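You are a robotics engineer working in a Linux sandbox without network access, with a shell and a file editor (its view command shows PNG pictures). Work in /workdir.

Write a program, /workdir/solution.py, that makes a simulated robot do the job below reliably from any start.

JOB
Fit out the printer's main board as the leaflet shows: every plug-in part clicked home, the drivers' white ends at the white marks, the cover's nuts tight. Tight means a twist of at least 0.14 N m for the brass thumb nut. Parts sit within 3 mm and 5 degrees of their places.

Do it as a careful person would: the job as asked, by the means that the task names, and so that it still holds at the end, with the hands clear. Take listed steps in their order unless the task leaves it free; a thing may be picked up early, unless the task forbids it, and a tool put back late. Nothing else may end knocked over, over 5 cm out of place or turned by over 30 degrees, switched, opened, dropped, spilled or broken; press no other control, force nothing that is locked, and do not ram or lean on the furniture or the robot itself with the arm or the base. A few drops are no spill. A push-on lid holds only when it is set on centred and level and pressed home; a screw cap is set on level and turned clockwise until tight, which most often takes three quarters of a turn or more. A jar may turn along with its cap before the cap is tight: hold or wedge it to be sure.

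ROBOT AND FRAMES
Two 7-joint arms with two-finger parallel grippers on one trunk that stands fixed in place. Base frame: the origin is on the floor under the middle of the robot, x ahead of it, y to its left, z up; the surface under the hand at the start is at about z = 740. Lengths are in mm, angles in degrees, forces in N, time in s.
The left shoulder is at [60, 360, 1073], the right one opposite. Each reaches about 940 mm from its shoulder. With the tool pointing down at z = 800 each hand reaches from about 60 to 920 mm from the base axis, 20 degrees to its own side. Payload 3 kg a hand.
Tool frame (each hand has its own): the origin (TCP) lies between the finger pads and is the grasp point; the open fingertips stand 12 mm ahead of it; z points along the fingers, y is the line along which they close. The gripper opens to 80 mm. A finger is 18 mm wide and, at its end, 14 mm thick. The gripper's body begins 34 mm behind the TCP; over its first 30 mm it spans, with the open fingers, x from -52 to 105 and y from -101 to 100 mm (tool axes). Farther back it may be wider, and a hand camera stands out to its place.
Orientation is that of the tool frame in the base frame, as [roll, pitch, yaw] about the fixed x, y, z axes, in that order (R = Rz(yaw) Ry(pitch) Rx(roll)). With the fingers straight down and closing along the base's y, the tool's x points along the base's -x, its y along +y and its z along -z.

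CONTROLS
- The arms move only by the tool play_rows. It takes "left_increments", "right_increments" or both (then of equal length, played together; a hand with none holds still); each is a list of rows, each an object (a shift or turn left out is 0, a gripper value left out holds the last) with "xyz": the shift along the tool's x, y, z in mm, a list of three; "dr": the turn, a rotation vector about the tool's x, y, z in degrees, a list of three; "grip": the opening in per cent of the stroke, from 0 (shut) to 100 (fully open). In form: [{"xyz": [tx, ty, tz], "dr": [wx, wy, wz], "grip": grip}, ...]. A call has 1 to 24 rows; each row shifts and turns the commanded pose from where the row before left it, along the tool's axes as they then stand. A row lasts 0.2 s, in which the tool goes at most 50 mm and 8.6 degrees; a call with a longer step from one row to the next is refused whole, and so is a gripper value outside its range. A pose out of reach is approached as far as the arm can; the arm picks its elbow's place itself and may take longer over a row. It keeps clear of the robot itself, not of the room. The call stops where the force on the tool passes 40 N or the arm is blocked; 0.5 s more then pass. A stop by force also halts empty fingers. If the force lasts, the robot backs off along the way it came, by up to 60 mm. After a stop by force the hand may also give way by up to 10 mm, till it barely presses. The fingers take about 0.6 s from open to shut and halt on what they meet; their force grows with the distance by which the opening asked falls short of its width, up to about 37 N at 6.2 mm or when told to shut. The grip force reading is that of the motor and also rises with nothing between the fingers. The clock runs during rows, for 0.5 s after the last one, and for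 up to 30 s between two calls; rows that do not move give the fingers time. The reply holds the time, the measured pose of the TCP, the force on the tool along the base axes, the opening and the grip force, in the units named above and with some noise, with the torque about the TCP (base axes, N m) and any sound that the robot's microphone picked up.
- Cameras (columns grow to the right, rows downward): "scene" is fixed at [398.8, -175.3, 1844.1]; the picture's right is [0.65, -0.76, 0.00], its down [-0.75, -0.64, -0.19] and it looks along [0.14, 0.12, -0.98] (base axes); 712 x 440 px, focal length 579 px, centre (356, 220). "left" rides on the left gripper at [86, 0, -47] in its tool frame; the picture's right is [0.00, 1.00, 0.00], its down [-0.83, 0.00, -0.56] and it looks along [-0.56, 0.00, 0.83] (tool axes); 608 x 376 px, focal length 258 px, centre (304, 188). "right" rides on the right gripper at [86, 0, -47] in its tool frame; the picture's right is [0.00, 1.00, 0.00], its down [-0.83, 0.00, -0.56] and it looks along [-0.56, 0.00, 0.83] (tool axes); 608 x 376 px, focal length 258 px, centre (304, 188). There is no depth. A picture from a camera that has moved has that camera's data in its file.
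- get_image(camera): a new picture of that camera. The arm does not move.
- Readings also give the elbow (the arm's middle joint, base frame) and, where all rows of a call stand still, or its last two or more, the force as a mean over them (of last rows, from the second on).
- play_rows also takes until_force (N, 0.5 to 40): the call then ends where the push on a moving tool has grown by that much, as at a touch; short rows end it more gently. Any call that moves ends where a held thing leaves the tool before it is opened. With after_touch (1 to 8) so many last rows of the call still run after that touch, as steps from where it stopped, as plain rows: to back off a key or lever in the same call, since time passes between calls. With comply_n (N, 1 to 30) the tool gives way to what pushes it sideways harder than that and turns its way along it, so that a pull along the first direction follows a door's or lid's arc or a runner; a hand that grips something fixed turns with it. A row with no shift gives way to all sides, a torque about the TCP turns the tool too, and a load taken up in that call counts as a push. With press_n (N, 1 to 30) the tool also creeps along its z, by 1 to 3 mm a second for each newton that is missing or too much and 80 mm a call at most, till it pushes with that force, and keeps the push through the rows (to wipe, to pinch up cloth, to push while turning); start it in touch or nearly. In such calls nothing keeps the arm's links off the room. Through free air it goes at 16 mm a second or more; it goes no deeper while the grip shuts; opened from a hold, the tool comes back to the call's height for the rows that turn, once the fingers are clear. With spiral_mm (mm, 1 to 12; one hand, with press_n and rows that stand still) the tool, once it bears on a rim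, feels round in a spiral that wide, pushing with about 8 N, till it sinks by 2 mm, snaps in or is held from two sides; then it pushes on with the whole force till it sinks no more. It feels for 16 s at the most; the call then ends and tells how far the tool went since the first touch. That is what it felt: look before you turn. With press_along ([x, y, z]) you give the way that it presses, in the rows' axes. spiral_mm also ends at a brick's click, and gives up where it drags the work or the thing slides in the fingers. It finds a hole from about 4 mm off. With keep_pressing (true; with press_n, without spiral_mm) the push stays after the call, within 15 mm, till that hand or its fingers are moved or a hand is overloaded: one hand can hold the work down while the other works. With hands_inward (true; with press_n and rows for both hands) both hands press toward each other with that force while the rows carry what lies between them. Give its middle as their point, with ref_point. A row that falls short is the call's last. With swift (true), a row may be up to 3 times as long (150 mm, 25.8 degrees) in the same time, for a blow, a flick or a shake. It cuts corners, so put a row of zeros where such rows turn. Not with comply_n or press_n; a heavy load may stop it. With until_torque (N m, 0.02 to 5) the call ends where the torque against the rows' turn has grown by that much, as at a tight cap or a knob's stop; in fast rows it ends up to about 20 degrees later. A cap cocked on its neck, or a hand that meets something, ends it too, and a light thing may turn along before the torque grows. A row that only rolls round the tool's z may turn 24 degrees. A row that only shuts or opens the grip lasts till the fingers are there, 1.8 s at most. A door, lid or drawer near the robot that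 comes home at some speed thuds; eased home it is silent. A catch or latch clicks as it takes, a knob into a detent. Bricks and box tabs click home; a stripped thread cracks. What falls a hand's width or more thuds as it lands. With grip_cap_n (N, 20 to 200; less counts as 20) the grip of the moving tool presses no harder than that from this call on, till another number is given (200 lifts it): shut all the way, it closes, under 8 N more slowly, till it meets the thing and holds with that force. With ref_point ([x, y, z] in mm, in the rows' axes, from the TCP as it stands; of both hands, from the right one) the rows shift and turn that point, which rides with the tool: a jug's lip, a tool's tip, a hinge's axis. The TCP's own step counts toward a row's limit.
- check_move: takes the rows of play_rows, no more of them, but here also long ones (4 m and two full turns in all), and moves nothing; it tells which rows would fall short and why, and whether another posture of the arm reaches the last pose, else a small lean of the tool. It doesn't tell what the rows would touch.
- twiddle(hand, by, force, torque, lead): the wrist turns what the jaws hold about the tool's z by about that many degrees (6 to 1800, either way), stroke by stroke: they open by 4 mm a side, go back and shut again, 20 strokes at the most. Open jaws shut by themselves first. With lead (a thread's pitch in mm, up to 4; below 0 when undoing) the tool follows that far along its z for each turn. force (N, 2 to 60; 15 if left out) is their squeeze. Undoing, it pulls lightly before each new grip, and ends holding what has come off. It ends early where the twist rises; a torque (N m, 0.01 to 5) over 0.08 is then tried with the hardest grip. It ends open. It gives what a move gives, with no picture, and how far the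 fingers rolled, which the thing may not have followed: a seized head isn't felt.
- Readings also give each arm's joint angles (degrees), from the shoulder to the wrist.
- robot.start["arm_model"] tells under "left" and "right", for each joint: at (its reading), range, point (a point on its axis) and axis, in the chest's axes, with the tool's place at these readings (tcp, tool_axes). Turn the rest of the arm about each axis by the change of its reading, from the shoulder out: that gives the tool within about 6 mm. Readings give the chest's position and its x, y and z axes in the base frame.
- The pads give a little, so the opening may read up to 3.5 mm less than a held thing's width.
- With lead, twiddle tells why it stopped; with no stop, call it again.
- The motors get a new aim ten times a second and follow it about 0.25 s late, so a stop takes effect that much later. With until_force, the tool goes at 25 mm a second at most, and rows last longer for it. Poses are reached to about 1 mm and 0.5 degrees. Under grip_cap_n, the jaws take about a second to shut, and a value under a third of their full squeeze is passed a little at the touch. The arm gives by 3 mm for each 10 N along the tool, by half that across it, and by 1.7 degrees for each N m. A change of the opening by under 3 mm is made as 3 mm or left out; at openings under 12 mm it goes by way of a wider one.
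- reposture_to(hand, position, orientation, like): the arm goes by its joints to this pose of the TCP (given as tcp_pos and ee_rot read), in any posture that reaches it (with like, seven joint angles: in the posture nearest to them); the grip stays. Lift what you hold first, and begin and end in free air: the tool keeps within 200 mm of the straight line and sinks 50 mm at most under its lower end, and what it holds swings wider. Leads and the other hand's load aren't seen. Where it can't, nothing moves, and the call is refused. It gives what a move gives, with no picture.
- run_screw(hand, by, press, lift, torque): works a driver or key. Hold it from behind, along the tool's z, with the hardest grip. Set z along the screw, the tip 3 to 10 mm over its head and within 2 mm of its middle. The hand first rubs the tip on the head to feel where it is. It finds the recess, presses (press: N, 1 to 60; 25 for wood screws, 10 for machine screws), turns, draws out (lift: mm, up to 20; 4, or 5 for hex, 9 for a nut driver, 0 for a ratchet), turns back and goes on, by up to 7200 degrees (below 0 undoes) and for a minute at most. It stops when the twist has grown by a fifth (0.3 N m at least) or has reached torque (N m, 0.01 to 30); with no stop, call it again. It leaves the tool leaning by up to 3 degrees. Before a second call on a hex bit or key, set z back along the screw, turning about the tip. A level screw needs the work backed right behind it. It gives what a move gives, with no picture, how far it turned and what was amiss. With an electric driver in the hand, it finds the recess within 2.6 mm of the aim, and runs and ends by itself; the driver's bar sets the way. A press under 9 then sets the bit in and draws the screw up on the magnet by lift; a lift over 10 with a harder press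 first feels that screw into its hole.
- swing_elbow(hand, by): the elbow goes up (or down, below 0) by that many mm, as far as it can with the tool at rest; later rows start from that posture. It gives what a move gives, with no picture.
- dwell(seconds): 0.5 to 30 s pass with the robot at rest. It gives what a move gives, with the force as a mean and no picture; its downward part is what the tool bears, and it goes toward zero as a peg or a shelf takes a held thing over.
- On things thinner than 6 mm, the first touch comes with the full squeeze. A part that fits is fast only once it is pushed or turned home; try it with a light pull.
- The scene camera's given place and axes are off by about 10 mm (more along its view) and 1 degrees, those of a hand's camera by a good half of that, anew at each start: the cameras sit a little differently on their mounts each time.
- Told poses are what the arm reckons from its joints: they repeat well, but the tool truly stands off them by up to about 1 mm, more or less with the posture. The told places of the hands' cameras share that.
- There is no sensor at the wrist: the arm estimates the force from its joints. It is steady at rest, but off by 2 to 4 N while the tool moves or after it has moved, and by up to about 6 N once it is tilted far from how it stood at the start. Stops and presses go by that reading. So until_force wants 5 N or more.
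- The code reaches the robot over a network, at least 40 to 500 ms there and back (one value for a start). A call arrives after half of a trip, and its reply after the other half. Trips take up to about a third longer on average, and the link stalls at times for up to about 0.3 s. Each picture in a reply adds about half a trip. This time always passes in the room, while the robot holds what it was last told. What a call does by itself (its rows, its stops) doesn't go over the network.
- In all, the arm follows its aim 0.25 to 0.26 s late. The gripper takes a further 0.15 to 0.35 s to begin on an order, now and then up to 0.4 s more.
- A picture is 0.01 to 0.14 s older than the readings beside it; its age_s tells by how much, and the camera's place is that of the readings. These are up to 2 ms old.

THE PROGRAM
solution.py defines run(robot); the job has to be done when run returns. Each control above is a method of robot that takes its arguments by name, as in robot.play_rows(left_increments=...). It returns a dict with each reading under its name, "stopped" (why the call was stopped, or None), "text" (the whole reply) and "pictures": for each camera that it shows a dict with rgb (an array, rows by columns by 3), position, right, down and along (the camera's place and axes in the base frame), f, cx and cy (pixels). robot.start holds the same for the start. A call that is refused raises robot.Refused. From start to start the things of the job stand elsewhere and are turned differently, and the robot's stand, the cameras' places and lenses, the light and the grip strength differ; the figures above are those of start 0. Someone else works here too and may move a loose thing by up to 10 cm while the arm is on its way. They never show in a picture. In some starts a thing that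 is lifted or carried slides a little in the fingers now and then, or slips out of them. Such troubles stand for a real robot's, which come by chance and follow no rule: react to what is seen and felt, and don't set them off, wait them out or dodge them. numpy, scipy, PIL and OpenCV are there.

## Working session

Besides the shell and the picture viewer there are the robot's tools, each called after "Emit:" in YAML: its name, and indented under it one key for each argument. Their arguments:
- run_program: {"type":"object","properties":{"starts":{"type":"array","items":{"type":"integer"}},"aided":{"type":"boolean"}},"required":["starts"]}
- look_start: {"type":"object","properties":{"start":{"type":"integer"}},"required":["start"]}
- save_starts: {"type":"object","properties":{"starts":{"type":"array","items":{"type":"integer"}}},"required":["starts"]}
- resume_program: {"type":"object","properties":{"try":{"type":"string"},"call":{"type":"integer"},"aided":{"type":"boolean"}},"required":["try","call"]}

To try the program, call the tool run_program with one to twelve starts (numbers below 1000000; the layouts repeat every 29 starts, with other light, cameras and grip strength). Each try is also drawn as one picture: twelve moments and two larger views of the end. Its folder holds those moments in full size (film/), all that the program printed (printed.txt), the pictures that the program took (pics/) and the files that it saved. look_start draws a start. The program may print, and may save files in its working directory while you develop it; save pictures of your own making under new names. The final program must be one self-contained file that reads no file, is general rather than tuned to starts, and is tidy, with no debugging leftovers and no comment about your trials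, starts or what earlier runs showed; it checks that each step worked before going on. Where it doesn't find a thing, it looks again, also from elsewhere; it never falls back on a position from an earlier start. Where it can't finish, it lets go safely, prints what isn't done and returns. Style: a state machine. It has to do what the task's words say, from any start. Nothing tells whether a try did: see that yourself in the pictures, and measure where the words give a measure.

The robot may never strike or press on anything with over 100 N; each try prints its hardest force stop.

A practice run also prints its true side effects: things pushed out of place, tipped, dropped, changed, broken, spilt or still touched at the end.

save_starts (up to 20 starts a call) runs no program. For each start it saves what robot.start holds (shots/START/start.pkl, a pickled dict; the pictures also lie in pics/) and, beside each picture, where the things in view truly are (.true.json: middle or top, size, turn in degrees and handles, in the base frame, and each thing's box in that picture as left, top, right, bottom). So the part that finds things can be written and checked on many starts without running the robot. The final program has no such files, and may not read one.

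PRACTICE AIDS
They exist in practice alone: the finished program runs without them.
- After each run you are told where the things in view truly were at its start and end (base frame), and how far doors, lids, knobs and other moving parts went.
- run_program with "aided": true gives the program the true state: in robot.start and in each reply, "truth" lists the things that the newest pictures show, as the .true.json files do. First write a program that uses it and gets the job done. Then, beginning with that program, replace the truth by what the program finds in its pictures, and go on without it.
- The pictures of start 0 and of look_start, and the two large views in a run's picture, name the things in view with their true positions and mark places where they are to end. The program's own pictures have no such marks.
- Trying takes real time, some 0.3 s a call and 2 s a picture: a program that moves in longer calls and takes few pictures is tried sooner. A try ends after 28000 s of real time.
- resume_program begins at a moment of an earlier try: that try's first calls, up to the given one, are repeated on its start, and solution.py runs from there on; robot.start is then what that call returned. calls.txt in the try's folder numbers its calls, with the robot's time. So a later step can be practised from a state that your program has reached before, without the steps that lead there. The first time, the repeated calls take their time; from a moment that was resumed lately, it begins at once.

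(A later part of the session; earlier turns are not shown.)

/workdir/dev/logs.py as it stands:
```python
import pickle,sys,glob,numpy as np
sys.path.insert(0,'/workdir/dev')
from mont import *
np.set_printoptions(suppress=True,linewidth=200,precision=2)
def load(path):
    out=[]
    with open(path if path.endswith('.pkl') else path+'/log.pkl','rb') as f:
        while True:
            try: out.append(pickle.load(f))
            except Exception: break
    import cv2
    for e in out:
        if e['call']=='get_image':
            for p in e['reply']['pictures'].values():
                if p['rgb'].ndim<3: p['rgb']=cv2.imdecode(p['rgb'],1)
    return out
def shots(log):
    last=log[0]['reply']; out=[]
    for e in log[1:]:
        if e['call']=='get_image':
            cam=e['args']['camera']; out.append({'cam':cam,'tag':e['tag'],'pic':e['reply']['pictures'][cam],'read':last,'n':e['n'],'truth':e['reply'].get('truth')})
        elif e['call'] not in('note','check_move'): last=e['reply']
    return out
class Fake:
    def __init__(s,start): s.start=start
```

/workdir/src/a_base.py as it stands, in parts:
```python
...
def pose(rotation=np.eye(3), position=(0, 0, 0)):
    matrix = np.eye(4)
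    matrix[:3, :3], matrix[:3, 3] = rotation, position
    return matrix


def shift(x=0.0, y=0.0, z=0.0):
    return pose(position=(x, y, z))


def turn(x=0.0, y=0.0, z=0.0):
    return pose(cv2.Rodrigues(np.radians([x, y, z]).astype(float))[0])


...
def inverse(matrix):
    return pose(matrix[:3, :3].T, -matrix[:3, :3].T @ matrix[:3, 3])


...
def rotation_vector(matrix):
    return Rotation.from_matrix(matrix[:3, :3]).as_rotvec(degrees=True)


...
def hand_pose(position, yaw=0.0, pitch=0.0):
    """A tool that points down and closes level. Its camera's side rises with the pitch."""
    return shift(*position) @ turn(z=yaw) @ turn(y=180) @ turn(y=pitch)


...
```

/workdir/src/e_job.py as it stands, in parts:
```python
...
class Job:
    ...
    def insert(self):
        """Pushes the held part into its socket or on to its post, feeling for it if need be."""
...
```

```bash
cd /workdir; cat > tmp/joints.py <<'E'
import sys,pickle,numpy as np
np.set_printoptions(suppress=True,linewidth=200,precision=0)
for run in sys.argv[1:]:
    f=open(f'/workdir/runs/{run}/log.pkl','rb'); last=None
    print(run)
    while True:
        try: e=pickle.load(f)
        except Exception: break
        if e['call'] in('play_rows','twiddle'): last=e
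        if e['call']=='note' and last and e['state'] in('pick','insert','screw','hand_over'):
            s=e['arm']; r=last['reply']
            print(e['n'],e['state'][:4],s[0],np.array(r[s+'_joint angles']),np.array(r[s+'_tcp_pos']),'elbow',np.array(r[s+'_elbow']))
E
python tmp/joints.py 017_start0 017_start2; python dev/calls.py 017_start0 464 476 j; python dev/calls.py 017_start2 250 266 j
```

```text
017_start0
60 pick l [ -6.   2.  25. 158.  -2.  20.  -6.] [426. 224. 848.] elbow [ 148.  333. 1386.]
69 inse l [  9.  59.  37.  79. -39.  55. -35.] [650. -65. 800.] elbow [ 354.  264. 1177.]
81 pick l [ -7.  39.  26. 101. -23.  45.   9.] [696. 180. 848.] elbow [ 319.  358. 1271.]
91 inse l [ 14.  62.  34.  73. -37.  56. -36.] [650. -92. 800.] elbow [ 350.  240. 1163.]
101 pick l [ 19.  40.  32. 101. -28.  46.  22.] [ 503. -125.  848.] elbow [ 289.  234. 1268.]
110 inse l [ 19.  64.  33.  66. -34.  59. -36.] [ 649. -120.  800.] elbow [ 344.  217. 1147.]
122 pick r [  1.  33.  44. 120. -36.  40.  30.] [474.  41. 848.] elbow [ 283. -300. 1304.]
139 pick l [  4.  42.  30.  97. -27.  48.  20.] [643.  21. 848.] elbow [ 323.  300. 1258.]
155 pick l [  5.  25.  41. 130. -30.  34.  27.] [416. -32. 848.] elbow [ 245.  290. 1333.]
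167 inse l [ 22.  70.  34.  56. -36.  63. -36.] [ 650. -149.  800.] elbow [ 338.  195. 1119.]
179 pick r [  3.  33.  41. 119. -33.  40.  28.] [479.  44. 849.] elbow [ 280. -293. 1305.]
194 pick r [ -7.  34.  40. 117. -33.  41.  16.] [557. -45. 848.] elbow [ 293. -335. 1301.]
204 inse r [-24.  47.  43. 108. -46.  43. -44.] [ 649. -176.  799.] elbow [ 332. -417. 1245.]
215 pick r [-13.  23.  44. 134. -30.  33.  28.] [482. -76. 848.] elbow [ 246. -343. 1341.]
226 inse r [-24.  40.  43. 118. -45.  39. -41.] [ 602. -169.  805.] elbow [ 312. -413. 1274.]
237 pick r [  8.  60.  28.  63. -28.  63.  16.] [763. -42. 848.] elbow [ 363. -280. 1165.]
253 pick l [  8.  38.  41. 111. -35.  44.  27.] [485. -84. 847.] elbow [ 294.  275. 1284.]
261 hand l [ -4.  42.  43. 117. -47.  39. -19.] [500. -13. 798.] elbow [ 320.  321. 1267.]
274 inse r [ 48.  34. -25. 118.  26.  33. -86.] [ 601. -142.  805.] elbow [ 246. -206. 1293.]
285 pick l [-35.  26.  53. 135. -39.  35.  33.] [527. 181. 847.] elbow [ 249.  413. 1334.]
293 hand l [-33.  27.  41. 141. -44.  25.  47.] [506. 242. 797.] elbow [ 255.  422. 1328.]
308 inse r [ 154.  -48. -128.  114.  -54.   46.  -33.] [ 602. -123.  806.] elbow [ 331. -423. 1244.]
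319 pick r [ 111.  -24. -129.  137.  -36.   33.   19.] [ 540. -484.  847.] elbow [ 183. -502. 1340.]
329 inse r [ 154.  -54. -125.  110.  -59.   50.  -28.] [602. -97. 802.] elbow [ 344. -423. 1222.]
342 pick r [ 130.  -36. -125.  126.  -46.   42.   25.] [ 602. -299.  847.] elbow [ 256. -487. 1301.]
358 pick r [ 163.  -55. -114.  114.  -62.   57.   43.] [488.  44. 846.] elbow [ 347. -371. 1228.]
367 inse r [ 150.  -67. -114.  107.  -72.   62.  -22.] [602. -68. 802.] elbow [ 361. -444. 1166.]
380 pick r [ 154.  -53. -108.  127.  -66.   55.   48.] [433.  12. 848.] elbow [ 334. -407. 1244.]
388 inse r [ 146.  -51. -124.  103.  -51.   55.  104.] [ 680. -195.  856.] elbow [ 326. -456. 1237.]
400 pick r [ 147.  -54. -110.  121.  -65.   58.   46.] [518. -52. 847.] elbow [ 331. -444. 1234.]
409 inse r [ 124.  -69. -100.  122.  -76.   70. -118.] [ 580. -195.  858.] elbow [ 296. -561. 1175.]
418 pick r [164. -92. -90.  63. -92.  89.   9.] [772. -86. 847.] elbow [ 386. -370. 1062.]
445 pick r [164. -86. -92.  73. -83.  92.  38.] [700. -23. 879.] elbow [ 386. -370. 1091.]
450 pick r [164. -87. -93.  72. -85.  91.  29.] [717. -36. 870.] elbow [ 386. -370. 1085.]
455 pick r [164. -88. -92.  70. -87.  90.  20.] [728. -42. 862.] elbow [ 386. -369. 1079.]
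460 pick r [164. -91. -91.  68. -90.  89.  48.] [740. -47. 848.] elbow [ 386. -369. 1065.]
465 pick r [164. -91. -91.  69. -91.  88.  42.] [743. -49. 847.] elbow [ 386. -371. 1066.]
470 pick r [164. -91. -91.  68. -91.  88. -22.] [746. -51. 847.] elbow [ 386. -369. 1065.]
483 pick r [164. -93. -88.  74. -93.  91.  32.] [706. -12. 856.] elbow [ 386. -369. 1061.]
488 pick r [164. -91. -91.  70. -91.  88.  52.] [736. -41. 849.] elbow [ 386. -370. 1066.]
496 pick r [164. -91. -89.  69. -91.  90.  50.] [742. -48. 867.] elbow [ 386. -370. 1071.]
509 pick r [164. -90. -92.  74. -89.  88.  32.] [709. -15. 857.] elbow [ 386. -370. 1073.]
514 pick r [164. -90. -92.  70. -89.  88.  45.] [734. -39. 851.] elbow [ 386. -369. 1070.]
527 pick r [164. -93. -88.  74. -93.  90.  33.] [709. -15. 854.] elbow [ 386. -370. 1060.]
532 pick r [164. -90. -92.  71. -90.  88.  37.] [724. -30. 852.] elbow [ 386. -369. 1069.]
537 pick r [164. -91. -91.  69. -91.  88.  75.] [739. -44. 848.] elbow [ 386. -369. 1065.]
017_start2
58 pick l [  2.  18.  26. 136. -15.  30.   4.] [504. 115. 849.] elbow [ 225.  320. 1352.]
68 inse l [ 15.  56.  28.  80. -29.  52. -40.] [650. -63. 801.] elbow [ 343.  246. 1190.]
80 pick l [ -7.  20.  14. 130.  -9.  30.  -0.] [592. 291. 847.] elbow [ 244.  364. 1343.]
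90 inse l [ 20.  58.  24.  74. -25.  53. -41.] [650. -92. 801.] elbow [ 337.  221. 1178.]
102 pick r [  2.  29.  47. 128. -37.  37.  31.] [408.  52. 847.] elbow [ 263. -294. 1320.]
112 inse r [-23.  47.  43. 108. -46.  44. -44.] [ 651. -176.  799.] elbow [ 332. -417. 1244.]
125 pick l [  6.  27.  19. 119. -15.  36.  16.] [589. 104. 848.] elbow [ 270.  309. 1318.]
139 pick l [  7.  24.  26. 126. -19.  34.   7.] [524.  54. 849.] elbow [ 251.  301. 1331.]
151 inse l [ 23.  62.  25.  66. -27.  57. -39.] [ 650. -121.  802.] elbow [ 336.  205. 1155.]
164 pick r [-94. -39. 135. 113.  39.  44. -20.] [505.  50. 847.] elbow [ 137. -122. 1283.]
181 pick l [ 16.  24.  28. 126. -21.  34.  20.] [454. -31. 848.] elbow [ 239.  268. 1330.]
192 inse l [ 26.  67.  26.  57. -28.  61. -39.] [ 649. -148.  801.] elbow [ 331.  186. 1128.]
205 pick r [-90. -27. 133. 130.  35.  36. -19.] [461. -16. 849.] elbow [ 122. -166. 1328.]
214 inse r [-124.  -37.  144.  119.   38.   35.  -96.] [ 601. -168.  804.] elbow [ 235. -185. 1286.]
226 pick l [ 16.  38.  26. 102. -23.  45.  19.] [562. -60. 847.] elbow [ 294.  254. 1274.]
242 pick r [-95. -28. 142. 124.  30.  36. -14.] [446.  42. 848.] elbow [ 128. -159. 1321.]
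250 hand r [ -98.  -34.  141.  129.   42.   31. -120.] [466. -27. 798.] elbow [ 142. -141. 1301.]
271 pick r [-97. -28. 144. 124.  28.  36. -14.] [452.  43. 847.] elbow [ 134. -160. 1320.]
278 hand r [-98. -34. 141. 129.  42.  31. -89.] [467. -25. 798.] elbow [ 142. -141. 1301.]
300 pick r [-95. -29. 142. 124.  30.  37. -15.] [452.  43. 846.] elbow [ 130. -155. 1318.]
307 hand r [-97. -33. 141. 130.  43.  30. -71.] [464. -31. 798.] elbow [ 141. -143. 1303.]
329 pick r [-95. -29. 142. 124.  30.  36. -15.] [452.  42. 847.] elbow [ 130. -156. 1319.]
337 hand r [-98. -33. 141. 129.  42.  31. -90.] [469. -29. 798.] elbow [ 144. -143. 1302.]
360 pick r [-95. -29. 142. 124.  30.  37. -15.] [453.  41. 848.] elbow [ 130. -157. 1319.]
368 hand r [-97. -33. 141. 129.  42.  31. -71.] [461. -26. 798.] elbow [ 139. -142. 1303.]
389 pick r [-95. -29. 142. 124.  30.  37. -15.] [453.  41. 848.] elbow [ 130. -157. 1319.]
396 hand r [-98. -33. 141. 130.  42.  31. -68.] [463. -31. 798.] elbow [ 141. -144. 1304.]
418 pick r [-95. -29. 142. 124.  30.  37. -15.] [453.  41. 848.] elbow [ 131. -157. 1319.]
425 hand r [-97. -34. 140. 128.  43.  31. -90.] [466. -24. 798.] elbow [ 140. -139. 1300.]
464 r 6 [-16.6  67.7  -0.2] [80]  t 813.5 [742.6, -48.6, 847.4] [-179.9, 0.4, -169.8] F [-0.2, -0.5, 0.6] g 80.1 [163.5, -91.0, -91.4, 68.6, -90.7, 88.1, 42.0] right hand out of reach, approached as far as the arm can: row 3 (row 3: joint 1 at its end (1 is at the shoulder); short by 23.0 mm and 5.0 degrees)
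465 pic right
-- choose
-- pick
466 r 21 [-3.3  6.8 22.2] [24]  t 818.2 [740.2, -46.3, 847.5] [179.6, 0.1, -97.9] F [-0.4, 0.6, 1.5] g 23.9 [163.9, -91.3, -90.9, 68.1, -90.4, 88.8, -30.1] right hand out of reach, approached as far as the arm can: row 13 (row 13: joint 1 at its end (1 is at the shoulder); short by 3.0 mm and 4.0 degrees)
-- look
467 r 12 [  0.8 -55.3  -0.1] [80]  t 820.5 [746.6, -51.6, 847.2] [-179.8, 0.2, -105.5] F [-1.2, -0.2, 1.5] g 80.1 [163.8, -91.1, -91.3, 67.5, -90.6, 88.2, -23.2] right hand out of reach, approached as far as the arm can: row 4 (row 4: joint 1 at its end (1 is at the shoulder); short by 4.0 mm and 5.0 degrees)
468 pic right
469 r 11 [-53.   46.7  -0.3] [80]  t 822.0 [746.2, -51.2, 847.2] [-179.8, 0.2, -106.2] F [0.2, 0.1, 1.0] g 80.1 [163.8, -91.0, -91.3, 67.6, -90.6, 88.1, -22.4] right hand out of reach, approached as far as the arm can: row 3 (row 3: joint 1 at its end (1 is at the shoulder); short by 9.0 mm and 5.0 degrees)
470 pic right
-- choose
-- pick
471 r 9 [-5.8 10.8 24.6] [24]  t 825.9 [744.1, -50.2, 847.3] [179.8, 0.4, -116.3] F [1.5, -0.3, 2.1] g 24.2 [163.5, -91.0, -91.4, 68.0, -90.1, 88.0, -12.2] right hand out of reach, approached as far as the arm can: row 4 (row 4: joint 1 at its end (1 is at the shoulder); short by 4.0 mm and 3.0 degrees)
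-- look
472 r 9 [ -9.7 -51.4  -0.3] [80]  t 827.8 [747.4, -52.7, 847.1] [-179.9, 0.3, -118.5] F [0.2, -0.1, 0.5] g 79.8 [163.8, -90.8, -91.6, 67.4, -90.2, 87.9, -10.3] right hand out of reach, approached as far as the arm can: row 3 (row 3: joint 1 at its end (1 is at the shoulder); short by 5.0 mm and 4.0 degrees)
473 pic right
474 r 9 [-49.5  53.6  -0.3] [80]  t 829.3 [746.6, -52.1, 847.6] [-179.9, 0.3, -119.0] F [-0.7, -0.9, 1.2] g 79.8 [163.7, -91.9, -90.1, 67.5, -91.8, 88.9, -9.8] right hand out of reach, approached as far as the arm can: row 3 (row 3: joint 1 at its end (1 is at the shoulder); short by 12.0 mm and 6.0 degrees)
475 pic right
-- choose
-- look
476 r 8 [ 57.4  15.8 -16.4] [80]  t 861.2 [696.1, -84.7, 863.9] [-179.9, 0.2, -151.9] F [0.0, -1.1, 2.8] g 79.8 [151.1, -84.1, -95.6, 87.4, -83.9, 84.6, 29.8] 
250 r 4 [  0.   0. -45.]   t 507.1 [466.5, -27.2, 798.3] [-179.9, -0.1, -49.8] F [3.7, -0.8, 0.3] g 17.6 [-97.6, -33.5, 140.6, 128.8, 42.4, 31.2, -120.1] 
-- hand_over
251 r 13 [-38.9 -12.4 -88. ]   t 510.7 [468.7, 0.5, 899.5] [-179.7, 45.1, -89.6] F [1.4, -2.9, 2.1] g 17.6 [-106.0, -15.7, 141.3, 134.8, 92.3, 43.0, -130.4] 
252 l 19 [-206.8 -165.   169.7] [31]  t 516.7 [468.8, 66.2, 950.4] [-179.9, 44.6, 90.0] F [-0.5, 1.2, 1.5] g 30.2 [118.0, -33.6, -89.4, 148.1, 29.0, 14.2, -94.5] 
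253 pic left
254 l 2 [-0.   0.2 34.9] [31]  t 518.5 [468.5, 41.0, 926.0] [179.9, 45.0, 90.1] F [-0.5, -0.8, 0.1] g 30.2 [129.2, -36.8, -97.6, 146.3, 29.5, 8.3, -95.5] 
255 pic left
256 l 2 [-0.4  0.  11.2]   t 520.3 [468.5, 33.8, 918.0] [-179.9, 44.2, 90.3] F [-1.0, -1.6, 0.1] g 30.2 [132.8, -36.8, -100.1, 145.4, 29.4, 7.3, -94.9] 
257 l 2 [ 0.  0. 14.]  {'until_force': 8} t 521.9 [468.8, 22.9, 908.2] [-179.9, 44.2, 90.3] F [-0.2, -0.4, -1.3] g 30.2 [136.9, -38.3, -103.0, 144.3, 29.2, 5.4, -94.9] 
258 l 1 [0 0 0] [0]  t 523.4 [469.0, 23.0, 908.2] [-179.9, 44.2, 90.4] F [0.7, -0.4, -1.4] g 18.0 [136.9, -38.2, -103.0, 144.3, 29.2, 5.4, -94.9] 
259 r 1 [0 0 0] [31]  t 524.6 [468.8, 0.7, 899.4] [-179.7, 45.0, -89.6] F [1.3, -3.0, -0.9] g 30.8 [-105.7, -15.8, 141.0, 134.8, 92.2, 43.1, -130.4] 
260 r 7 [  -0.    0. -140.]   t 526.8 [468.8, -98.4, 997.6] [-179.8, 45.0, -89.6] F [1.0, -0.9, -0.6] g 30.8 [-110.1, 11.5, 134.8, 145.7, 59.6, 38.2, -113.7] 
261 r 18 [ 228.6 -152.7 -120.2] [80]  t 532.1 [400.1, -429.8, 998.5] [-180.0, 0.1, -179.9] F [4.2, -1.0, 0.7] g 80.0 [-157.4, 36.5, 144.4, 159.1, -25.2, 54.6, 7.8] 
-- aim
262 l 13 [-127.2  133.5  167. ]   t 535.2 [573.1, -105.1, 870.2] [-179.9, 9.9, 90.3] F [0.9, -1.4, 1.4] g 17.8 [163.7, -87.2, -93.9, 93.5, -85.1, 76.3, -13.0] left hand out of reach, approached as far as the arm can: row 8 (row 8: joint 1 at its end (1 is at the shoulder); short by 18.0 mm and 4.0 degrees)
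-- set_down
263 l 10 [  92.7 -101.2   74.8]   t 538.1 [464.8, -19.2, 786.2] [179.8, -0.1, 99.8] F [-0.3, 0.4, 1.9] g 17.6 [152.4, -80.8, -104.4, 118.3, -88.7, 73.1, 9.2] 
264 l 2 [ 0.  0. 20.]  {'until_force': 7} t 539.9 [465.5, -19.5, 766.2] [179.8, -0.1, 99.8] F [0.0, -0.1, 1.7] g 17.6 [153.3, -81.8, -106.5, 117.3, -90.3, 71.7, 9.3] 
265 l 1 [0 0 0] [26]  t 541.3 [465.5, -19.4, 766.3] [179.8, -0.1, 99.8] F [0.1, -0.1, 1.6] g 25.6 [153.3, -81.8, -106.5, 117.3, -90.3, 71.7, 9.3] 
266 l 3 [  0.   0. -45.]   t 542.8 [465.3, -19.7, 810.7] [179.8, -0.1, 99.8] F [0.2, 0.7, 1.4] g 25.6 [151.5, -79.8, -101.6, 119.0, -86.6, 75.0, 8.8] 
-- choose
```

```bash
cd /workdir; cat > tmp/joints2.py <<'E'
import sys,pickle,numpy as np
np.set_printoptions(suppress=True,linewidth=200,precision=0)
for run in sys.argv[1:]:
    f=open(f'/workdir/runs/{run}/log.pkl','rb'); last={}
    print(run)
    while True:
        try: e=pickle.load(f)
        except Exception: break
        if e['call'] in('play_rows','twiddle'):
            k=e['args']; r=e['reply']
            s=k.get('hand') or ('left' if 'left_increments' in k else 'right')
            j=np.array(r[s+'_joint angles']); p=np.array(r[s+'_tcp_pos'])
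            if s in last and (abs(j[2]-last[s][0][2])>25 or e['n']<0): print(e['n'],e['tag'][:5],s[0],last[s][0],last[s][1],'->',j,p,np.array(r[s+'_elbow']))
            last[s]=j,p
E
python tmp/joints2.py 017_start0 017_start1 017_start2 017_start3 | cut -c1-200 | head -90; python - <<'E'
import pickle
d=pickle.load(open('/workdir/shots/0/start.pkl','rb'))
print(d['arm_model'])
E
```

```text
017_start0
165 aim l [ -25.   46.   62.  132.  -65.   44. -136.] [431.  30. 807.] -> [ 22.  67.  35.  58. -36.  65. -36.] [ 650. -148.  829.] [ 337.  199. 1136.]
263 hand_ r [-24. -32.  14. 160.   9.  51. -19.] [ 400. -429. 1000.] -> [  41.    0.  -13.  143.   76.   40. -124.] [468. -67. 950.] [ 134. -319. 1388.]
272 hand_ l [-75.  59.  92. 149. -36.  26. -46.] [469. 100. 998.] -> [-143.   45.  130.  158.  -38.   62.   18.] [ 400.  431. 1000.] [ -50.  524. 1333.]
282 look l [-143.   45.  130.  158.  -38.   62.   18.] [ 400.  431. 1000.] -> [-47.  26.  52. 135. -37.  34.  20.] [556. 287. 848.] [ 233.  449. 1336.]
294 hand_ l [-33.  27.  41. 141. -44.  25.  47.] [506. 242. 797.] -> [-46.  62.  70. 137. -64.  12. -24.] [469.   0. 900.] [ 319.  519. 1193.]
295 hand_ r [ 26. -38. -39. 159. -28.  56.  10.] [ 400. -430. 1000.] -> [117. -49. -96. 149. -22.  14. -58.] [469. -66. 951.] [ 243. -541. 1274.]
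306 hand_ l [-74.  69.  91. 147. -52.  33. -36.] [469. 100. 999.] -> [-136.   51.  125.  157.  -44.   66.   23.] [ 400.  431. 1000.] [ -49.  557. 1309.]
424 surve r [164. -91. -91.  66. -90.  88.  10.] [754. -62. 847.] -> [ 64. -83. -66. 153. -66.  94.  39.] [ 400. -431.  999.] [  -9. -671. 1144.]
427 surve l [-98.  23. 102. 132. -21.  74.  18.] [491. 362. 998.] -> [-41.  44.  57.  84. -32.  90.  19.] [690. 363. 998.] [ 294.  474. 1270.]
433 surve l [-44.  29.  80. 119. -19.  72.  46.] [492.  93. 996.] -> [-130.   59.  120.  156.  -51.   73.   28.] [ 399.  431. 1000.] [ -46.  597. 1272.]
543 finis r [164. -91. -91.  68. -91.  88.  64.] [742. -47. 848.] -> [ 64. -82. -66. 153. -65.  93.  39.] [ 400. -430. 1000.] [  -9. -669. 1152.]
017_start1
202 choos r [-29.  42.  48. 119. -49.  42. -39.] [ 602. -170.  815.] -> [-143.   45.  131.  158.  -38.   61.   18.] [ 400. -430.  999.] [ -50. -521. 1335.]
214 hand_ l [-21.  36.  38. 123. -41.  34.   9.] [582. 172. 799.] -> [-44.  55.  68. 140. -49.   6. -35.] [468.  -0. 900.] [ 313.  495. 1229.]
215 hand_ r [-143.   45.  131.  158.  -38.   61.   18.] [ 400. -430.  999.] -> [-64.  58.  82. 147. -45.  18. -40.] [468. -67. 951.] [ 253. -571. 1232.]
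224 hand_ l [-75.  62.  92. 148. -42.  28. -42.] [468.  99. 999.] -> [-142.   46.  130.  158.  -38.   62.   18.] [ 400.  430. 1000.] [ -50.  525. 1332.]
233 choos r [-28.  46.  51. 116. -52.  45. -35.] [ 602. -142.  816.] -> [-142.   45.  130.  158.  -38.   62.   18.] [ 400. -430. 1001.] [ -50. -524. 1333.]
234 look l [-142.   46.  130.  158.  -38.   62.   18.] [ 400.  430. 1000.] -> [-55.  33.  56. 129. -45.  40.  24.] [588. 338. 848.] [ 237.  496. 1312.]
247 hand_ r [-142.   45.  130.  158.  -38.   62.   18.] [ 400. -430. 1001.] -> [-64.  58.  82. 147. -46.  18. -40.] [467. -66. 952.] [ 252. -571. 1232.]
256 hand_ l [-75.  65.  92. 148. -45.  30. -40.] [469.  99. 999.] -> [-140.   47.  128.  157.  -40.   63.   20.] [ 399.  429. 1001.] [ -50.  535. 1326.]
287 look l [-103.  -29.  146.  131.   34.   29. -174.] [464.  30. 808.] -> [-86. -44. 118. 122.  54.  49. -40.] [522.  54. 849.] [ 114.  109. 1274.]
292 surve l [-74. -44. 118. 122.  54.  49. -29.] [453. -32. 849.] -> [-88. -32.  83. 130.  29.  77. -24.] [498. 356. 992.] [ 137.  199. 1346.]
294 surve l [-88. -32.  83. 130.  29.  77. -24.] [498. 356. 992.] -> [-137.  -49.  118.   81.   37.   93.  -21.] [697. 357. 992.] [ 304.  234. 1251.]
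300 surve l [-83. -28. 105. 116.  33.  78.   7.] [498.  87. 991.] -> [-51. -40.  41. 159.  30.  57. -34.] [ 399.  428. 1000.] [   6.  207. 1357.]
309 choos r [-37.  20.  70. 118.  -9.  70.  39.] [496. -89. 994.] -> [-46. -37.  36. 159.  26.  55. -32.] [ 399. -430.  999.] [  -0. -227. 1365.]
310 look l [-51. -40.  41. 159.  30.  57. -34.] [ 399.  428. 1000.] -> [-97. -24. 127. 138.  36.  33. -32.] [496. 142. 848.] [ 145.  197. 1343.]
333 choos l [-108.  -55.  138.   91.   45.   52.  -76.] [602. -68. 812.] -> [-60. -44.  49. 157.  37.  61. -41.] [ 401.  430. 1001.] [  23.  171. 1336.]
370 choos r [-22.  48.  50. 111. -51.  47. -32.] [603. -95. 813.] -> [-143.   45.  130.  158.  -38.   61.   18.] [ 399. -430.  998.] [ -51. -524. 1333.]
371 look l [-60. -44.  49. 157.  37.  61. -41.] [ 401.  430. 1001.] -> [-94. -32. 120. 134.  46.  39. -38.] [522. 168. 849.] [ 146.  165. 1320.]
394 choos l [-110.  -43.  144.  102.   34.   46. -178.] [578. -43. 836.] -> [-56. -41.  63. 154.  44.  57. -70.] [438. 329. 968.] [  22.  170. 1336.]
437 choos r [-123.  -28.  142.  127.   31.   34. -184.] [ 580. -195.  836.] -> [-61. -40.  57. 156.  41.  56. -64.] [ 427. -395.  976.] [  38. -178. 1343.]
439 look l [-66. -50.  54. 157.  44.  65. -46.] [ 400.  431. 1000.] -> [-142.  -66.  128.   68.   51.   68.  -25.] [809. 275. 850.] [ 345.  222. 1153.]
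474 choos l [-111.  -68.  124.   74.   56.   67.   54.] [679. -45. 839.] -> [-57. -43.  46. 158.  35.  59. -39.] [ 399.  430. 1000.] [  15.  184. 1345.]
475 look r [-65. -48.  53. 157.  42.  64. -45.] [ 399. -431.  999.] -> [-136.  -43.  121.  111.   46.   54.  -34.] [ 660. -460.  888.] [ 286. -239. 1276.]
495 choos r [-119.  -36.  139.  110.   33.   45.  -88.] [ 630. -120.  861.] -> [-55. -41.  45. 158.  33.  58. -37.] [ 400. -430. 1000.] [  14. -193. 1350.]
496 look l [-57. -43.  46. 158.  35.  59. -39.] [ 399.  430. 1000.] -> [-112.  -31.  127.  130.   41.   38.  -34.] [573. 248. 849.] [ 198.  197. 1320.]
572 choos l [-72. -59. 114. 121.  77.  55. -84.] [465. -20. 801.] -> [-74. -59.  60. 156.  51.  72. -52.] [ 400.  430. 1000.] [  58.  101. 1272.]
573 look r [-55. -41.  45. 158.  33.  58. -37.] [ 400. -430. 1000.] -> [-95. -36. 129. 122.  43.  42. -34.] [525. -45. 847.] [ 143. -140. 1300.]
670 choos r [-108.  -64.  109.  102.   67.   67.   41.] [ 680. -195.  862.] -> [-67. -51.  56. 157.  45.  66. -47.] [ 400. -430. 1000.] [  39. -133. 1307.]
671 look l [-74. -59.  60. 156.  51.  72. -52.] [ 400.  430. 1000.] -> [-96. -54. 108. 127.  67.  57. -49.] [572. 246. 848.] [ 165.   99. 1239.]
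696 finis l [-101.  -69.  123.   66.   55.   70. -154.] [ 580. -193.  856.] -> [-67. -62.  69. 153.  59.  75. -68.] [428. 335. 978.] [  25.   86. 1247.]
017_start2
140 pick l [  7.  24.  26. 126. -19.  34.   7.] [524.  54. 849.] -> [ -18.   32.   54.  129.  -43.   40. -124.] [478.  34. 849.] [ 280.  360. 1315.]
149 aim l [ -18.   41.   54.  128.  -56.   40. -155.] [466.  30. 808.] -> [ 22.  57.  27.  68. -26.  61. -40.] [ 650. -120.  859.] [ 329.  212. 1185.]
161 look r [-52. -40.  42. 158.  30.  57. -35.] [ 400. -429. 1000.] -> [-105.  -39.  135.  113.   39.   45.  -30.] [572. -36. 847.] [ 179. -140. 1283.]
177 choos r [-91. -39. 137. 121.  45.  38. -46.] [466.  30. 805.] -> [-51. -39.  40. 158.  29.  57. -34.] [ 400. -430. 1000.] [   8. -211. 1359.]
202 look r [-51. -39.  40. 158.  29.  57. -34.] [ 400. -430. 1000.] -> [-101.  -28.  131.  130.   37.   37.  -32.] [ 524. -107.  849.] [ 158. -178. 1326.]
252 hand_ l [  1. -31. -14. 160.  -9.  51.  -5.] [ 400.  430. 1000.] -> [118. -34. -89. 148.  29.  14. -94.] [469.  66. 950.] [ 215.  475. 1337.]
267 choos l [ 152.  -80. -102.  119.  -87.   75.    9.] [465. -20. 811.] -> [ 63. -81. -66. 153. -64.  92.  39.] [ 401.  430. 1001.] [ -12.  668. 1155.]
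280 hand_ l [ 63. -81. -66. 153. -64.  92.  39.] [ 401.  430. 1001.] -> [114. -80. -96. 143. -72.  36. -25.] [469.  66. 950.] [ 261.  613. 1117.]
296 choos l [ 151.  -82. -101.  119.  -88.   77.  -11.] [466. -19. 811.] -> [ 63. -82. -66. 154. -65.  94.  39.] [ 399.  430. 1001.] [ -12.  670. 1148.]
309 hand_ l [ 63. -82. -66. 154. -65.  94.  39.] [ 399.  430. 1001.] -> [113. -80. -97. 143. -72.  35. -24.] [468.  68. 950.] [ 259.  615. 1119.]
325 choos l [ 151.  -80. -101.  119.  -87.   76.    9.] [466. -20. 811.] -> [ 63. -82. -66. 154. -65.  93.  39.] [ 399.  430. 1000.] [ -12.  669. 1151.]
339 hand_ l [ 63. -82. -66. 154. -65.  93.  39.] [ 399.  430. 1000.] -> [114. -81. -97. 143. -73.  36. -24.] [468.  67. 949.] [ 260.  615. 1113.]
356 choos l [ 152.  -79. -102.  119.  -86.   74.  -11.] [465. -20. 811.] -> [ 62. -79. -66. 154. -63.  91.  38.] [398. 430. 999.] [ -19.  663. 1166.]
370 hand_ l [ 62. -79. -66. 154. -63.  91.  38.] [398. 430. 999.] -> [114. -80. -96. 143. -72.  35. -24.] [470.  66. 951.] [ 261.  614. 1117.]
385 choos l [ 151.  -83. -100.  119.  -89.   78.  -11.] [466. -20. 811.] -> [ 63. -83. -66. 154. -65.  94.  40.] [ 398.  430. 1001.] [ -13.  670. 1145.]
398 hand_ l [ 63. -83. -66. 154. -65.  94.  40.] [ 398.  430. 1001.] -> [114. -80. -96. 143. -72.  36. -24.] [470.  66. 952.] [ 261.  614. 1117.]
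414 choos l [ 151.  -81. -101.  119.  -87.   76.    9.] [465. -20. 812.] -> [ 63. -83. -66. 154. -65.  94.  40.] [ 397.  429. 1000.] [ -12.  670. 1145.]
427 hand_ l [ 63. -83. -66. 154. -65.  94.  40.] [ 397.  429. 1000.] -> [114. -81. -97. 143. -72.  35. -24.] [468.  66. 950.] [ 261.  614. 1115.]
443 choos l [ 151.  -80. -101.  119.  -87.   75.  -11.] [466. -20. 811.] -> [ 63. -81. -66. 154. -64.  92.  39.] [399. 430. 999.] [ -14.  667. 1157.]
017_start3
120 aim l [ 16.  24.   5. 131.  -4.  25. 100.] [553. 172. 808.] -> [ 13.  48.  30.  86. -28.  54. -18.] [634. -60. 858.] [ 326.  258. 1232.]
210 pick r [-23.  14.  48. 146. -23.  26.  23.] [ 454. -143.  849.] -> [ -62.   30.   76.  149.  -55.   36. -113.] [ 445. -202.  849.] [ 212. -476. 1338.]
241 hand_ l [ -8. -31.  -4. 160.  -2.  51. -10.] [399. 429. 999.] -> [  96.    1.  -68.  142.   76.   41. -124.] [470.  65. 952.] [ 132.  314. 1388.]
251 hand_ r [-41.  47.  70. 143. -14.   2. -62.] [470.   0. 902.] -> [-77.  49.  96. 150. -15.  22. -61.] [ 470. -100. 1000.] [ 193. -568. 1287.]
252 hand_ r [-77.  49.  96. 150. -15.  22. -61.] [ 470. -100. 1000.] -> [-143.   45.  130.  158.  -38.   62.   18.] [ 399. -430. 1000.] [ -50. -523. 1334.]
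274 hand_ r [-143.   45.  130.  158.  -38.   62.   18.] [ 399. -430. 1000.] -> [-64.  58.  82. 146. -45.  19. -41.] [469. -67. 953.] [ 253. -573. 1228.]
284 hand_ l [  86.  -17.  -60.  146.   52.   33. -108.] [ 471.   99. 1000.] -> [ -8. -31.  -4. 160.  -3.  51.  -9.] [ 400.  430. 1001.] [ -30.  354. 1387.]
295 choos r [-26.  46.  51. 114. -51.  46. -34.] [ 602. -123.  817.] -> [-143.   45.  130.  158.  -38.   61.   18.] [ 400. -431.  999.] [ -50. -523. 1334.]
296 look l [ -8. -31.  -4. 160.  -3.  51.  -9.] [ 400.  430. 1001.] -> [ 38.  37.  24. 103. -20.  44.   8.] [ 392. -200.  847.] [ 239.  180. 1278.]
319 look r [-143.   45.  130.  158.  -38.   61.   18.] [ 400. -431.  999.] -> [-42.  30.  49. 128. -39.  38.  20.] [ 589. -275.  847.] [ 256. -451. 1318.]
385 aim r [-12.  31.  42. 128. -38.  34.  61.] [509. -74. 823.] -> [-46.  43.  68. 125. -54.  51. -83.] [ 564. -168.  874.] [ 279. -479. 1284.]
394 choos r [ -48.   52.   67.  123.  -64.   54. -123.] [ 580. -195.  838.] -> [-132.   38.  124.  156.  -38.   55.   -4.] [ 428. -394.  977.] [   5. -523. 1350.]
408 aim l [ 19.  27.  11. 123. -10.  31.  42.] [549.  70. 823.] -> [  2.  36.  38. 107. -29.  47. -85.] [571. -14. 874.] [ 297.  302. 1290.]
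462 choos r [-114.  -40.  133.  110.   39.   48.  -92.] [ 630. -120.  861.] -> [-61. -45.  50. 157.  38.  62. -42.] [ 400. -430.  998.] [  26. -168. 1335.]
479 screw l [ -10.   61.   59.   97.  -61.   59. -124.] [580. -45. 820.] -> [ 17.  42.  24. 100. -23.  43. -43.] [580. -46. 819.] [ 307.  252. 1258.]
487 look l [   2.   44.   41.   98.  -35.   54. -151.] [579. -46. 865.] -> [ 15.  30.  14. 113. -10.  38. -21.] [598.  66. 851.] [ 273.  283. 1308.]
502 screw l [36. 52. -4. 76.  4. 52. 76.] [680. -46. 820.] -> [   9.   59.   35.   74.  -36.   58. -166.] [680. -45. 820.] [ 355.  266. 1176.]
511 look l [  11.   54.   32.   75.  -30.   61. -149.] [680. -45. 865.] -> [ 10.  38.   6.  98.  -4.  44. -28.] [710. 182. 851.] [ 312.  306. 1273.]
536 look r [-61. -45.  50. 157.  38.  62. -42.] [ 400. -430.  998.] -> [-121.  -59.  134.   79.   45.   62.  -26.] [712. -41. 846.] [ 267. -135. 1188.]
576 finis r [-109.  -63.  110.  102.   67.   67.   55.] [ 680. -194.  861.] -> [-65. -49.  54. 157.  43.  64. -45.] [ 400. -430. 1000.] [  34. -143. 1316.]
{'left': {'at': [19.1, -7.31, 5.38, 134.37, 0.85, 52.9, 23.91], 'range': [[-164.0, 164.0], [-99.0, 99.0], [-164.0, 164.0], [6.0, 174.0], [-164.0, 164.0], [-33.0, 179.0], [-209.0, 119.0]], 'point': [[60.0, 360.0, 0.0], [60.0, 360.0, 0.0], [22.0, 373.2, 313.4], [96.4, 339.2, 323.9], [421.4, 193.7, 158.1], [421.4, 193.7, 158.1], [501.9, 158.0, 51.1]], 'axis': [[0.0, 0.0, -1.0], [0.3272, 0.945, 0.0], [0.1203, -0.0416, -0.9919], [0.4136, 0.9104, 0.0119], [-0.7292, 0.3234, 0.6031], [0.4055, 0.9141, 0.0], [-0.0001, 0.0, 1.0]], 'slides': [False, False, False, False, False, False, False], 'tcp': [501.9, 158.0, -48.9], 'tool_axes': [[-1.0, 0.0002, -0.0001], [0.0002, 1.0, 0.0], [0.0001, 0.0, -1.0]]}, 'right': {'at': [6.48, -22.44, 7.21, 146.41, 3.31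, 55.9, 11.29], 'range': [[-164.0, 164.0], [-99.0, 99.0], [-164.0, 164.0], [6.0, 174.0], [-164.0, 164.0], [-33.0, 179.0], [-209.0, 119.0]], 'point': [[60.0, -360.0, 0.0], [60.0, -360.0, 0.0], [-59.8, -373.6, 292.1], [14.2, -354.8, 323.3], [370.4, -278.8, 176.3], [370.4, -278.8, 176.3], [456.7, -261.6, 69.3]], 'axis': [[0.0, 0.0, 1.0], [-0.1129, 0.9936, 0.0], [-0.3792, -0.0431, 0.9243], [-0.2272, 0.9727, -0.0479], [0.8122, 0.1622, -0.5604], [-0.1958, 0.9806, 0.0], [0.0002, 0.0, -1.0]], 'slides': [False, False, False, False, False, False, False], 'tcp': [456.7, -261.6, -30.7], 'tool_axes': [[-1.0, 0.0, -0.0002], [0.0, 1.0, 0.0], [0.0002, 0.0, -1.0]]}}
```

```bash
cd /workdir; cat > tmp/kin.py <<'E'
import sys; sys.path.insert(0,'/workdir/dev')
from vis import *
import pickle
from scipy.optimize import least_squares
np.set_printoptions(suppress=True,linewidth=200,precision=0)
d=pickle.load(open('/workdir/shots/0/start.pkl','rb')); M=d['arm_model']['right']; chest=np.array(d['chest position'])
def fk(q):
    T=np.eye(4)
    for a,p,ax,v in zip(M['at'],M['point'],M['axis'],q):
        T=T@shift(*p)@turn(*(np.array(ax)*(v-a)))@shift(*-np.array(p))
    return shift(*chest)@T@pose(np.array(M['tool_axes']).T,M['tcp'])
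def ik(goal,q0,fix=2):
    def r(q):
        e=inverse(goal)@fk(q); return np.r_[e[:3,3],5*rotation_vector(e),3*(q[fix]-q0[fix])]
    s=least_squares(r,q0); return s.x,s.cost
if __name__=='__main__':
  for start,end in (((480,-460,950),(570,-500,950)),((570,-500,950),(570,-500,950)),((520,-470,950),(520,-470,950)),((540,-480,930),(540,-480,930))):
    A,B=hand_pose(start),hand_pose(end)
    qn,_=ik(B,np.array([-15,15,0,120,0,45,-15.])); print(start,end,'nominal',qn,'start nominal',ik(A,np.array([-15,5,0,120,0,45,-15.]))[0])
    for j3 in (-160,-130,-110,-100,-90,-80,-70,-50,50,70,80,90,100,110,130,160):
        out=[]
        for j2 in (-40,40):
            q,c=ik(A,np.array([-15.-j3,j2,j3,130,-j2*np.sign(j3),55,-15]))
            if c>1 or abs(q[1])>99 or np.sign(q[1])!=np.sign(j2): continue
            P=np.array([fk(q+(qn-q)*t)[:3,3] for t in np.linspace(0,1,21)]); L=np.linspace(start,end,21)
            out.append('%s dev %.0f sink %.0f xmax %.0f'%(q,np.linalg.norm(P-L,axis=1).max(),950-P[:,2].min(),P[:,0].max()))
        if out: print('  ',' | '.join(out))
E
python tmp/kin.py; python - <<'E'
import json,glob
for s in (0,5,9):
  for f in glob.glob(f'/workdir/shots/{s}/**/*scene*.true.json',recursive=True):
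    t=json.load(open(f)); t=t if isinstance(t,list) else t.get('things',t)
    print([ (x['name'],x.get('middle') or x.get('top'),x.get('size')) for x in t if 'leaf' in x['name'] or 'feed' in x['name']])
E
```

```text
(480, -460, 950) (570, -500, 950) nominal [-15.   6.   0. 130.  -0.  44. -15.] start nominal [-13.  -9.   0. 149.  -0.  40. -13.]
   [ 147.    9. -160.  149.    5.   40.  -17.] dev 26 sink 24 xmax 570
   [ 118.   13. -130.  148.   15.   41.  -25.] dev 44 sink 42 xmax 570
   [  98.   23. -110.  147.   31.   46.  -36.] dev 80 sink 75 xmax 570
   [  86.   49. -100.  144.   56.   63.  -54.] dev 160 sink 139 xmax 570
   [ 67. -49. -80. 144. -56.  63.  27.] dev 133 sink 0 xmax 570
   [ 55. -23. -70. 147. -31.  46.   9.] dev 58 sink 0 xmax 570
   [ 35. -13. -50. 148. -15.  41.  -2.] dev 23 sink 0 xmax 570
   [-62. -13.  50. 148.  15.  41. -25.] dev 24 sink 0 xmax 570
   [-82. -23.  70. 147.  31.  46. -36.] dev 59 sink 0 xmax 570
   [-94. -48.  80. 144.  56.  63. -53.] dev 133 sink 0 xmax 570
   [-113.   49.  100.  144.  -56.   63.   27.] dev 161 sink 139 xmax 570
   [-125.   23.  110.  147.  -31.   46.    9.] dev 80 sink 75 xmax 570
   [-145.   13.  130.  148.  -15.   41.   -2.] dev 45 sink 42 xmax 570
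   [-174.    9.  160.  149.   -5.   40.  -10.] dev 27 sink 24 xmax 570
(570, -500, 950) (570, -500, 950) nominal [-15.   6.   0. 130.  -0.  44. -15.] start nominal [-15.   6.   0. 130.  -0.  44. -15.]
   [ 145.   -7. -160.  130.   -3.   44.  -13.] dev 59 sink 0 xmax 580
   [ 115.  -10. -130.  130.  -11.   44.   -8.] dev 67 sink 0 xmax 579
   [  96.  -18. -110.  129.  -24.   47.    1.] dev 93 sink 0 xmax 579
   [  88.  -32. -100.  128.  -40.   54.   13.] dev 138 sink 0 xmax 577
   [ 85. -59. -90. 125. -64.  73.  26.] dev 222 sink 0 xmax 574 | [ 64.  59. -90. 125.  64.  73. -57.] dev 170 sink 144 xmax 570
   [ 62.  32. -80. 128.  40.  54. -43.] dev 81 sink 75 xmax 570
   [ 54.  18. -70. 129.  24.  47. -32.] dev 35 sink 34 xmax 570
   [ 34.  10. -50. 130.  11.  44. -23.] dev 9 sink 9 xmax 570
   [-65.  10.  50. 130. -11.  44.  -8.] dev 9 sink 9 xmax 570
   [-84.  18.  70. 129. -24.  47.   1.] dev 35 sink 34 xmax 570
   [-92.  32.  80. 128. -40.  54.  13.] dev 80 sink 75 xmax 570
   [-116.  -59.   90.  125.   64.   73.  -57.] dev 222 sink 0 xmax 582 | [-95.  59.  90. 125. -64.  73.  26.] dev 170 sink 144 xmax 570
   [-118.  -32.  100.  128.   40.   54.  -43.] dev 138 sink 0 xmax 584
   [-126.  -18.  110.  129.   24.   47.  -32.] dev 93 sink 0 xmax 584
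   [-146.  -10.  130.  130.   11.   44.  -23.] dev 67 sink 0 xmax 582
   [-175.   -7.  160.  130.    3.   44.  -18.] dev 59 sink 0 xmax 580
(520, -470, 950) (520, -470, 950) nominal [-13.  -2.   0. 141.  -0.  41. -13.] start nominal [-13.  -2.   0. 141.  -0.  41. -13.]
   [ 147.    2. -160.  141.    1.   41.  -14.] dev 19 sink 18 xmax 520
   [ 117.    3. -130.  141.    4.   41.  -16.] dev 21 sink 20 xmax 520
   [  97.    6. -110.  141.    9.   42.  -20.] dev 29 sink 28 xmax 520
   [  87.   12. -100.  141.   17.   43.  -26.] dev 45 sink 43 xmax 520
   [ 66. -12. -80. 141. -17.  43.  -1.] dev 28 sink -0 xmax 525
   [ 56.  -6. -70. 141.  -9.  42.  -7.] dev 11 sink -0 xmax 522
   [ 36.  -3. -50. 141.  -4.  41. -11.] dev 3 sink 0 xmax 521
   [-63.  -3.  50. 141.   4.  41. -16.] dev 3 sink 0 xmax 521
   [-83.  -6.  70. 141.   9.  42. -20.] dev 11 sink 0 xmax 523
   [-93. -12.  80. 141.  17.  43. -26.] dev 28 sink -0 xmax 526
   [-114.   12.  100.  141.  -17.   43.   -1.] dev 45 sink 43 xmax 520
   [-124.    6.  110.  141.   -9.   42.   -7.] dev 29 sink 28 xmax 520
   [-144.    3.  130.  141.   -4.   41.  -11.] dev 21 sink 20 xmax 520
   [-174.    2.  160.  141.   -1.   41.  -13.] dev 19 sink 18 xmax 520
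(540, -480, 930) (540, -480, 930) nominal [-14.   3.   0. 138.  -0.  39. -14.] start nominal [-14.   3.  -0. 138.  -0.  39. -14.]
   [ 146.   -4. -160.  138.   -2.   39.  -13.] dev 31 sink 20 xmax 547
   [ 116.   -5. -130.  138.   -6.   39.   -9.] dev 35 sink 20 xmax 548
   [  95.  -10. -110.  137.  -15.   40.   -3.] dev 49 sink 20 xmax 549
   [  86.  -21. -100.  136.  -31.   44.    8.] dev 84 sink 20 xmax 551
   [ 81. -58. -90. 132. -65.  69.  29.] dev 191 sink 20 xmax 546 | [ 70.  58. -90. 132.  65.  69. -57.] dev 170 sink 159 xmax 540
   [ 66.  21. -80. 136.  31.  44. -36.] dev 54 sink 70 xmax 540
   [ 56.  10. -70. 137.  15.  40. -25.] dev 20 sink 39 xmax 540
   [ 36.   5. -50. 138.   6.  39. -19.] dev 5 sink 25 xmax 540
   [-64.   5.  50. 138.  -6.  39.  -9.] dev 5 sink 25 xmax 540
   [-85.  10.  70. 137. -15.  40.  -3.] dev 20 sink 39 xmax 540
   [-94.  21.  80. 136. -31.  44.   8.] dev 54 sink 70 xmax 540
   [-110.  -58.   90.  132.   65.   69.  -57.] dev 191 sink 20 xmax 554 | [-99.  58.  90. 132. -65.  69.  29.] dev 169 sink 159 xmax 540
   [-114.  -21.  100.  136.   31.   44.  -36.] dev 84 sink 20 xmax 557
   [-124.  -10.  110.  137.   15.   40.  -25.] dev 49 sink 20 xmax 552
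   [-144.   -5.  130.  138.    6.   39.  -19.] dev 35 sink 20 xmax 549
   [-174.   -4.  160.  138.    2.   39.  -15.] dev 31 sink 20 xmax 548
[]
[]
[]
```

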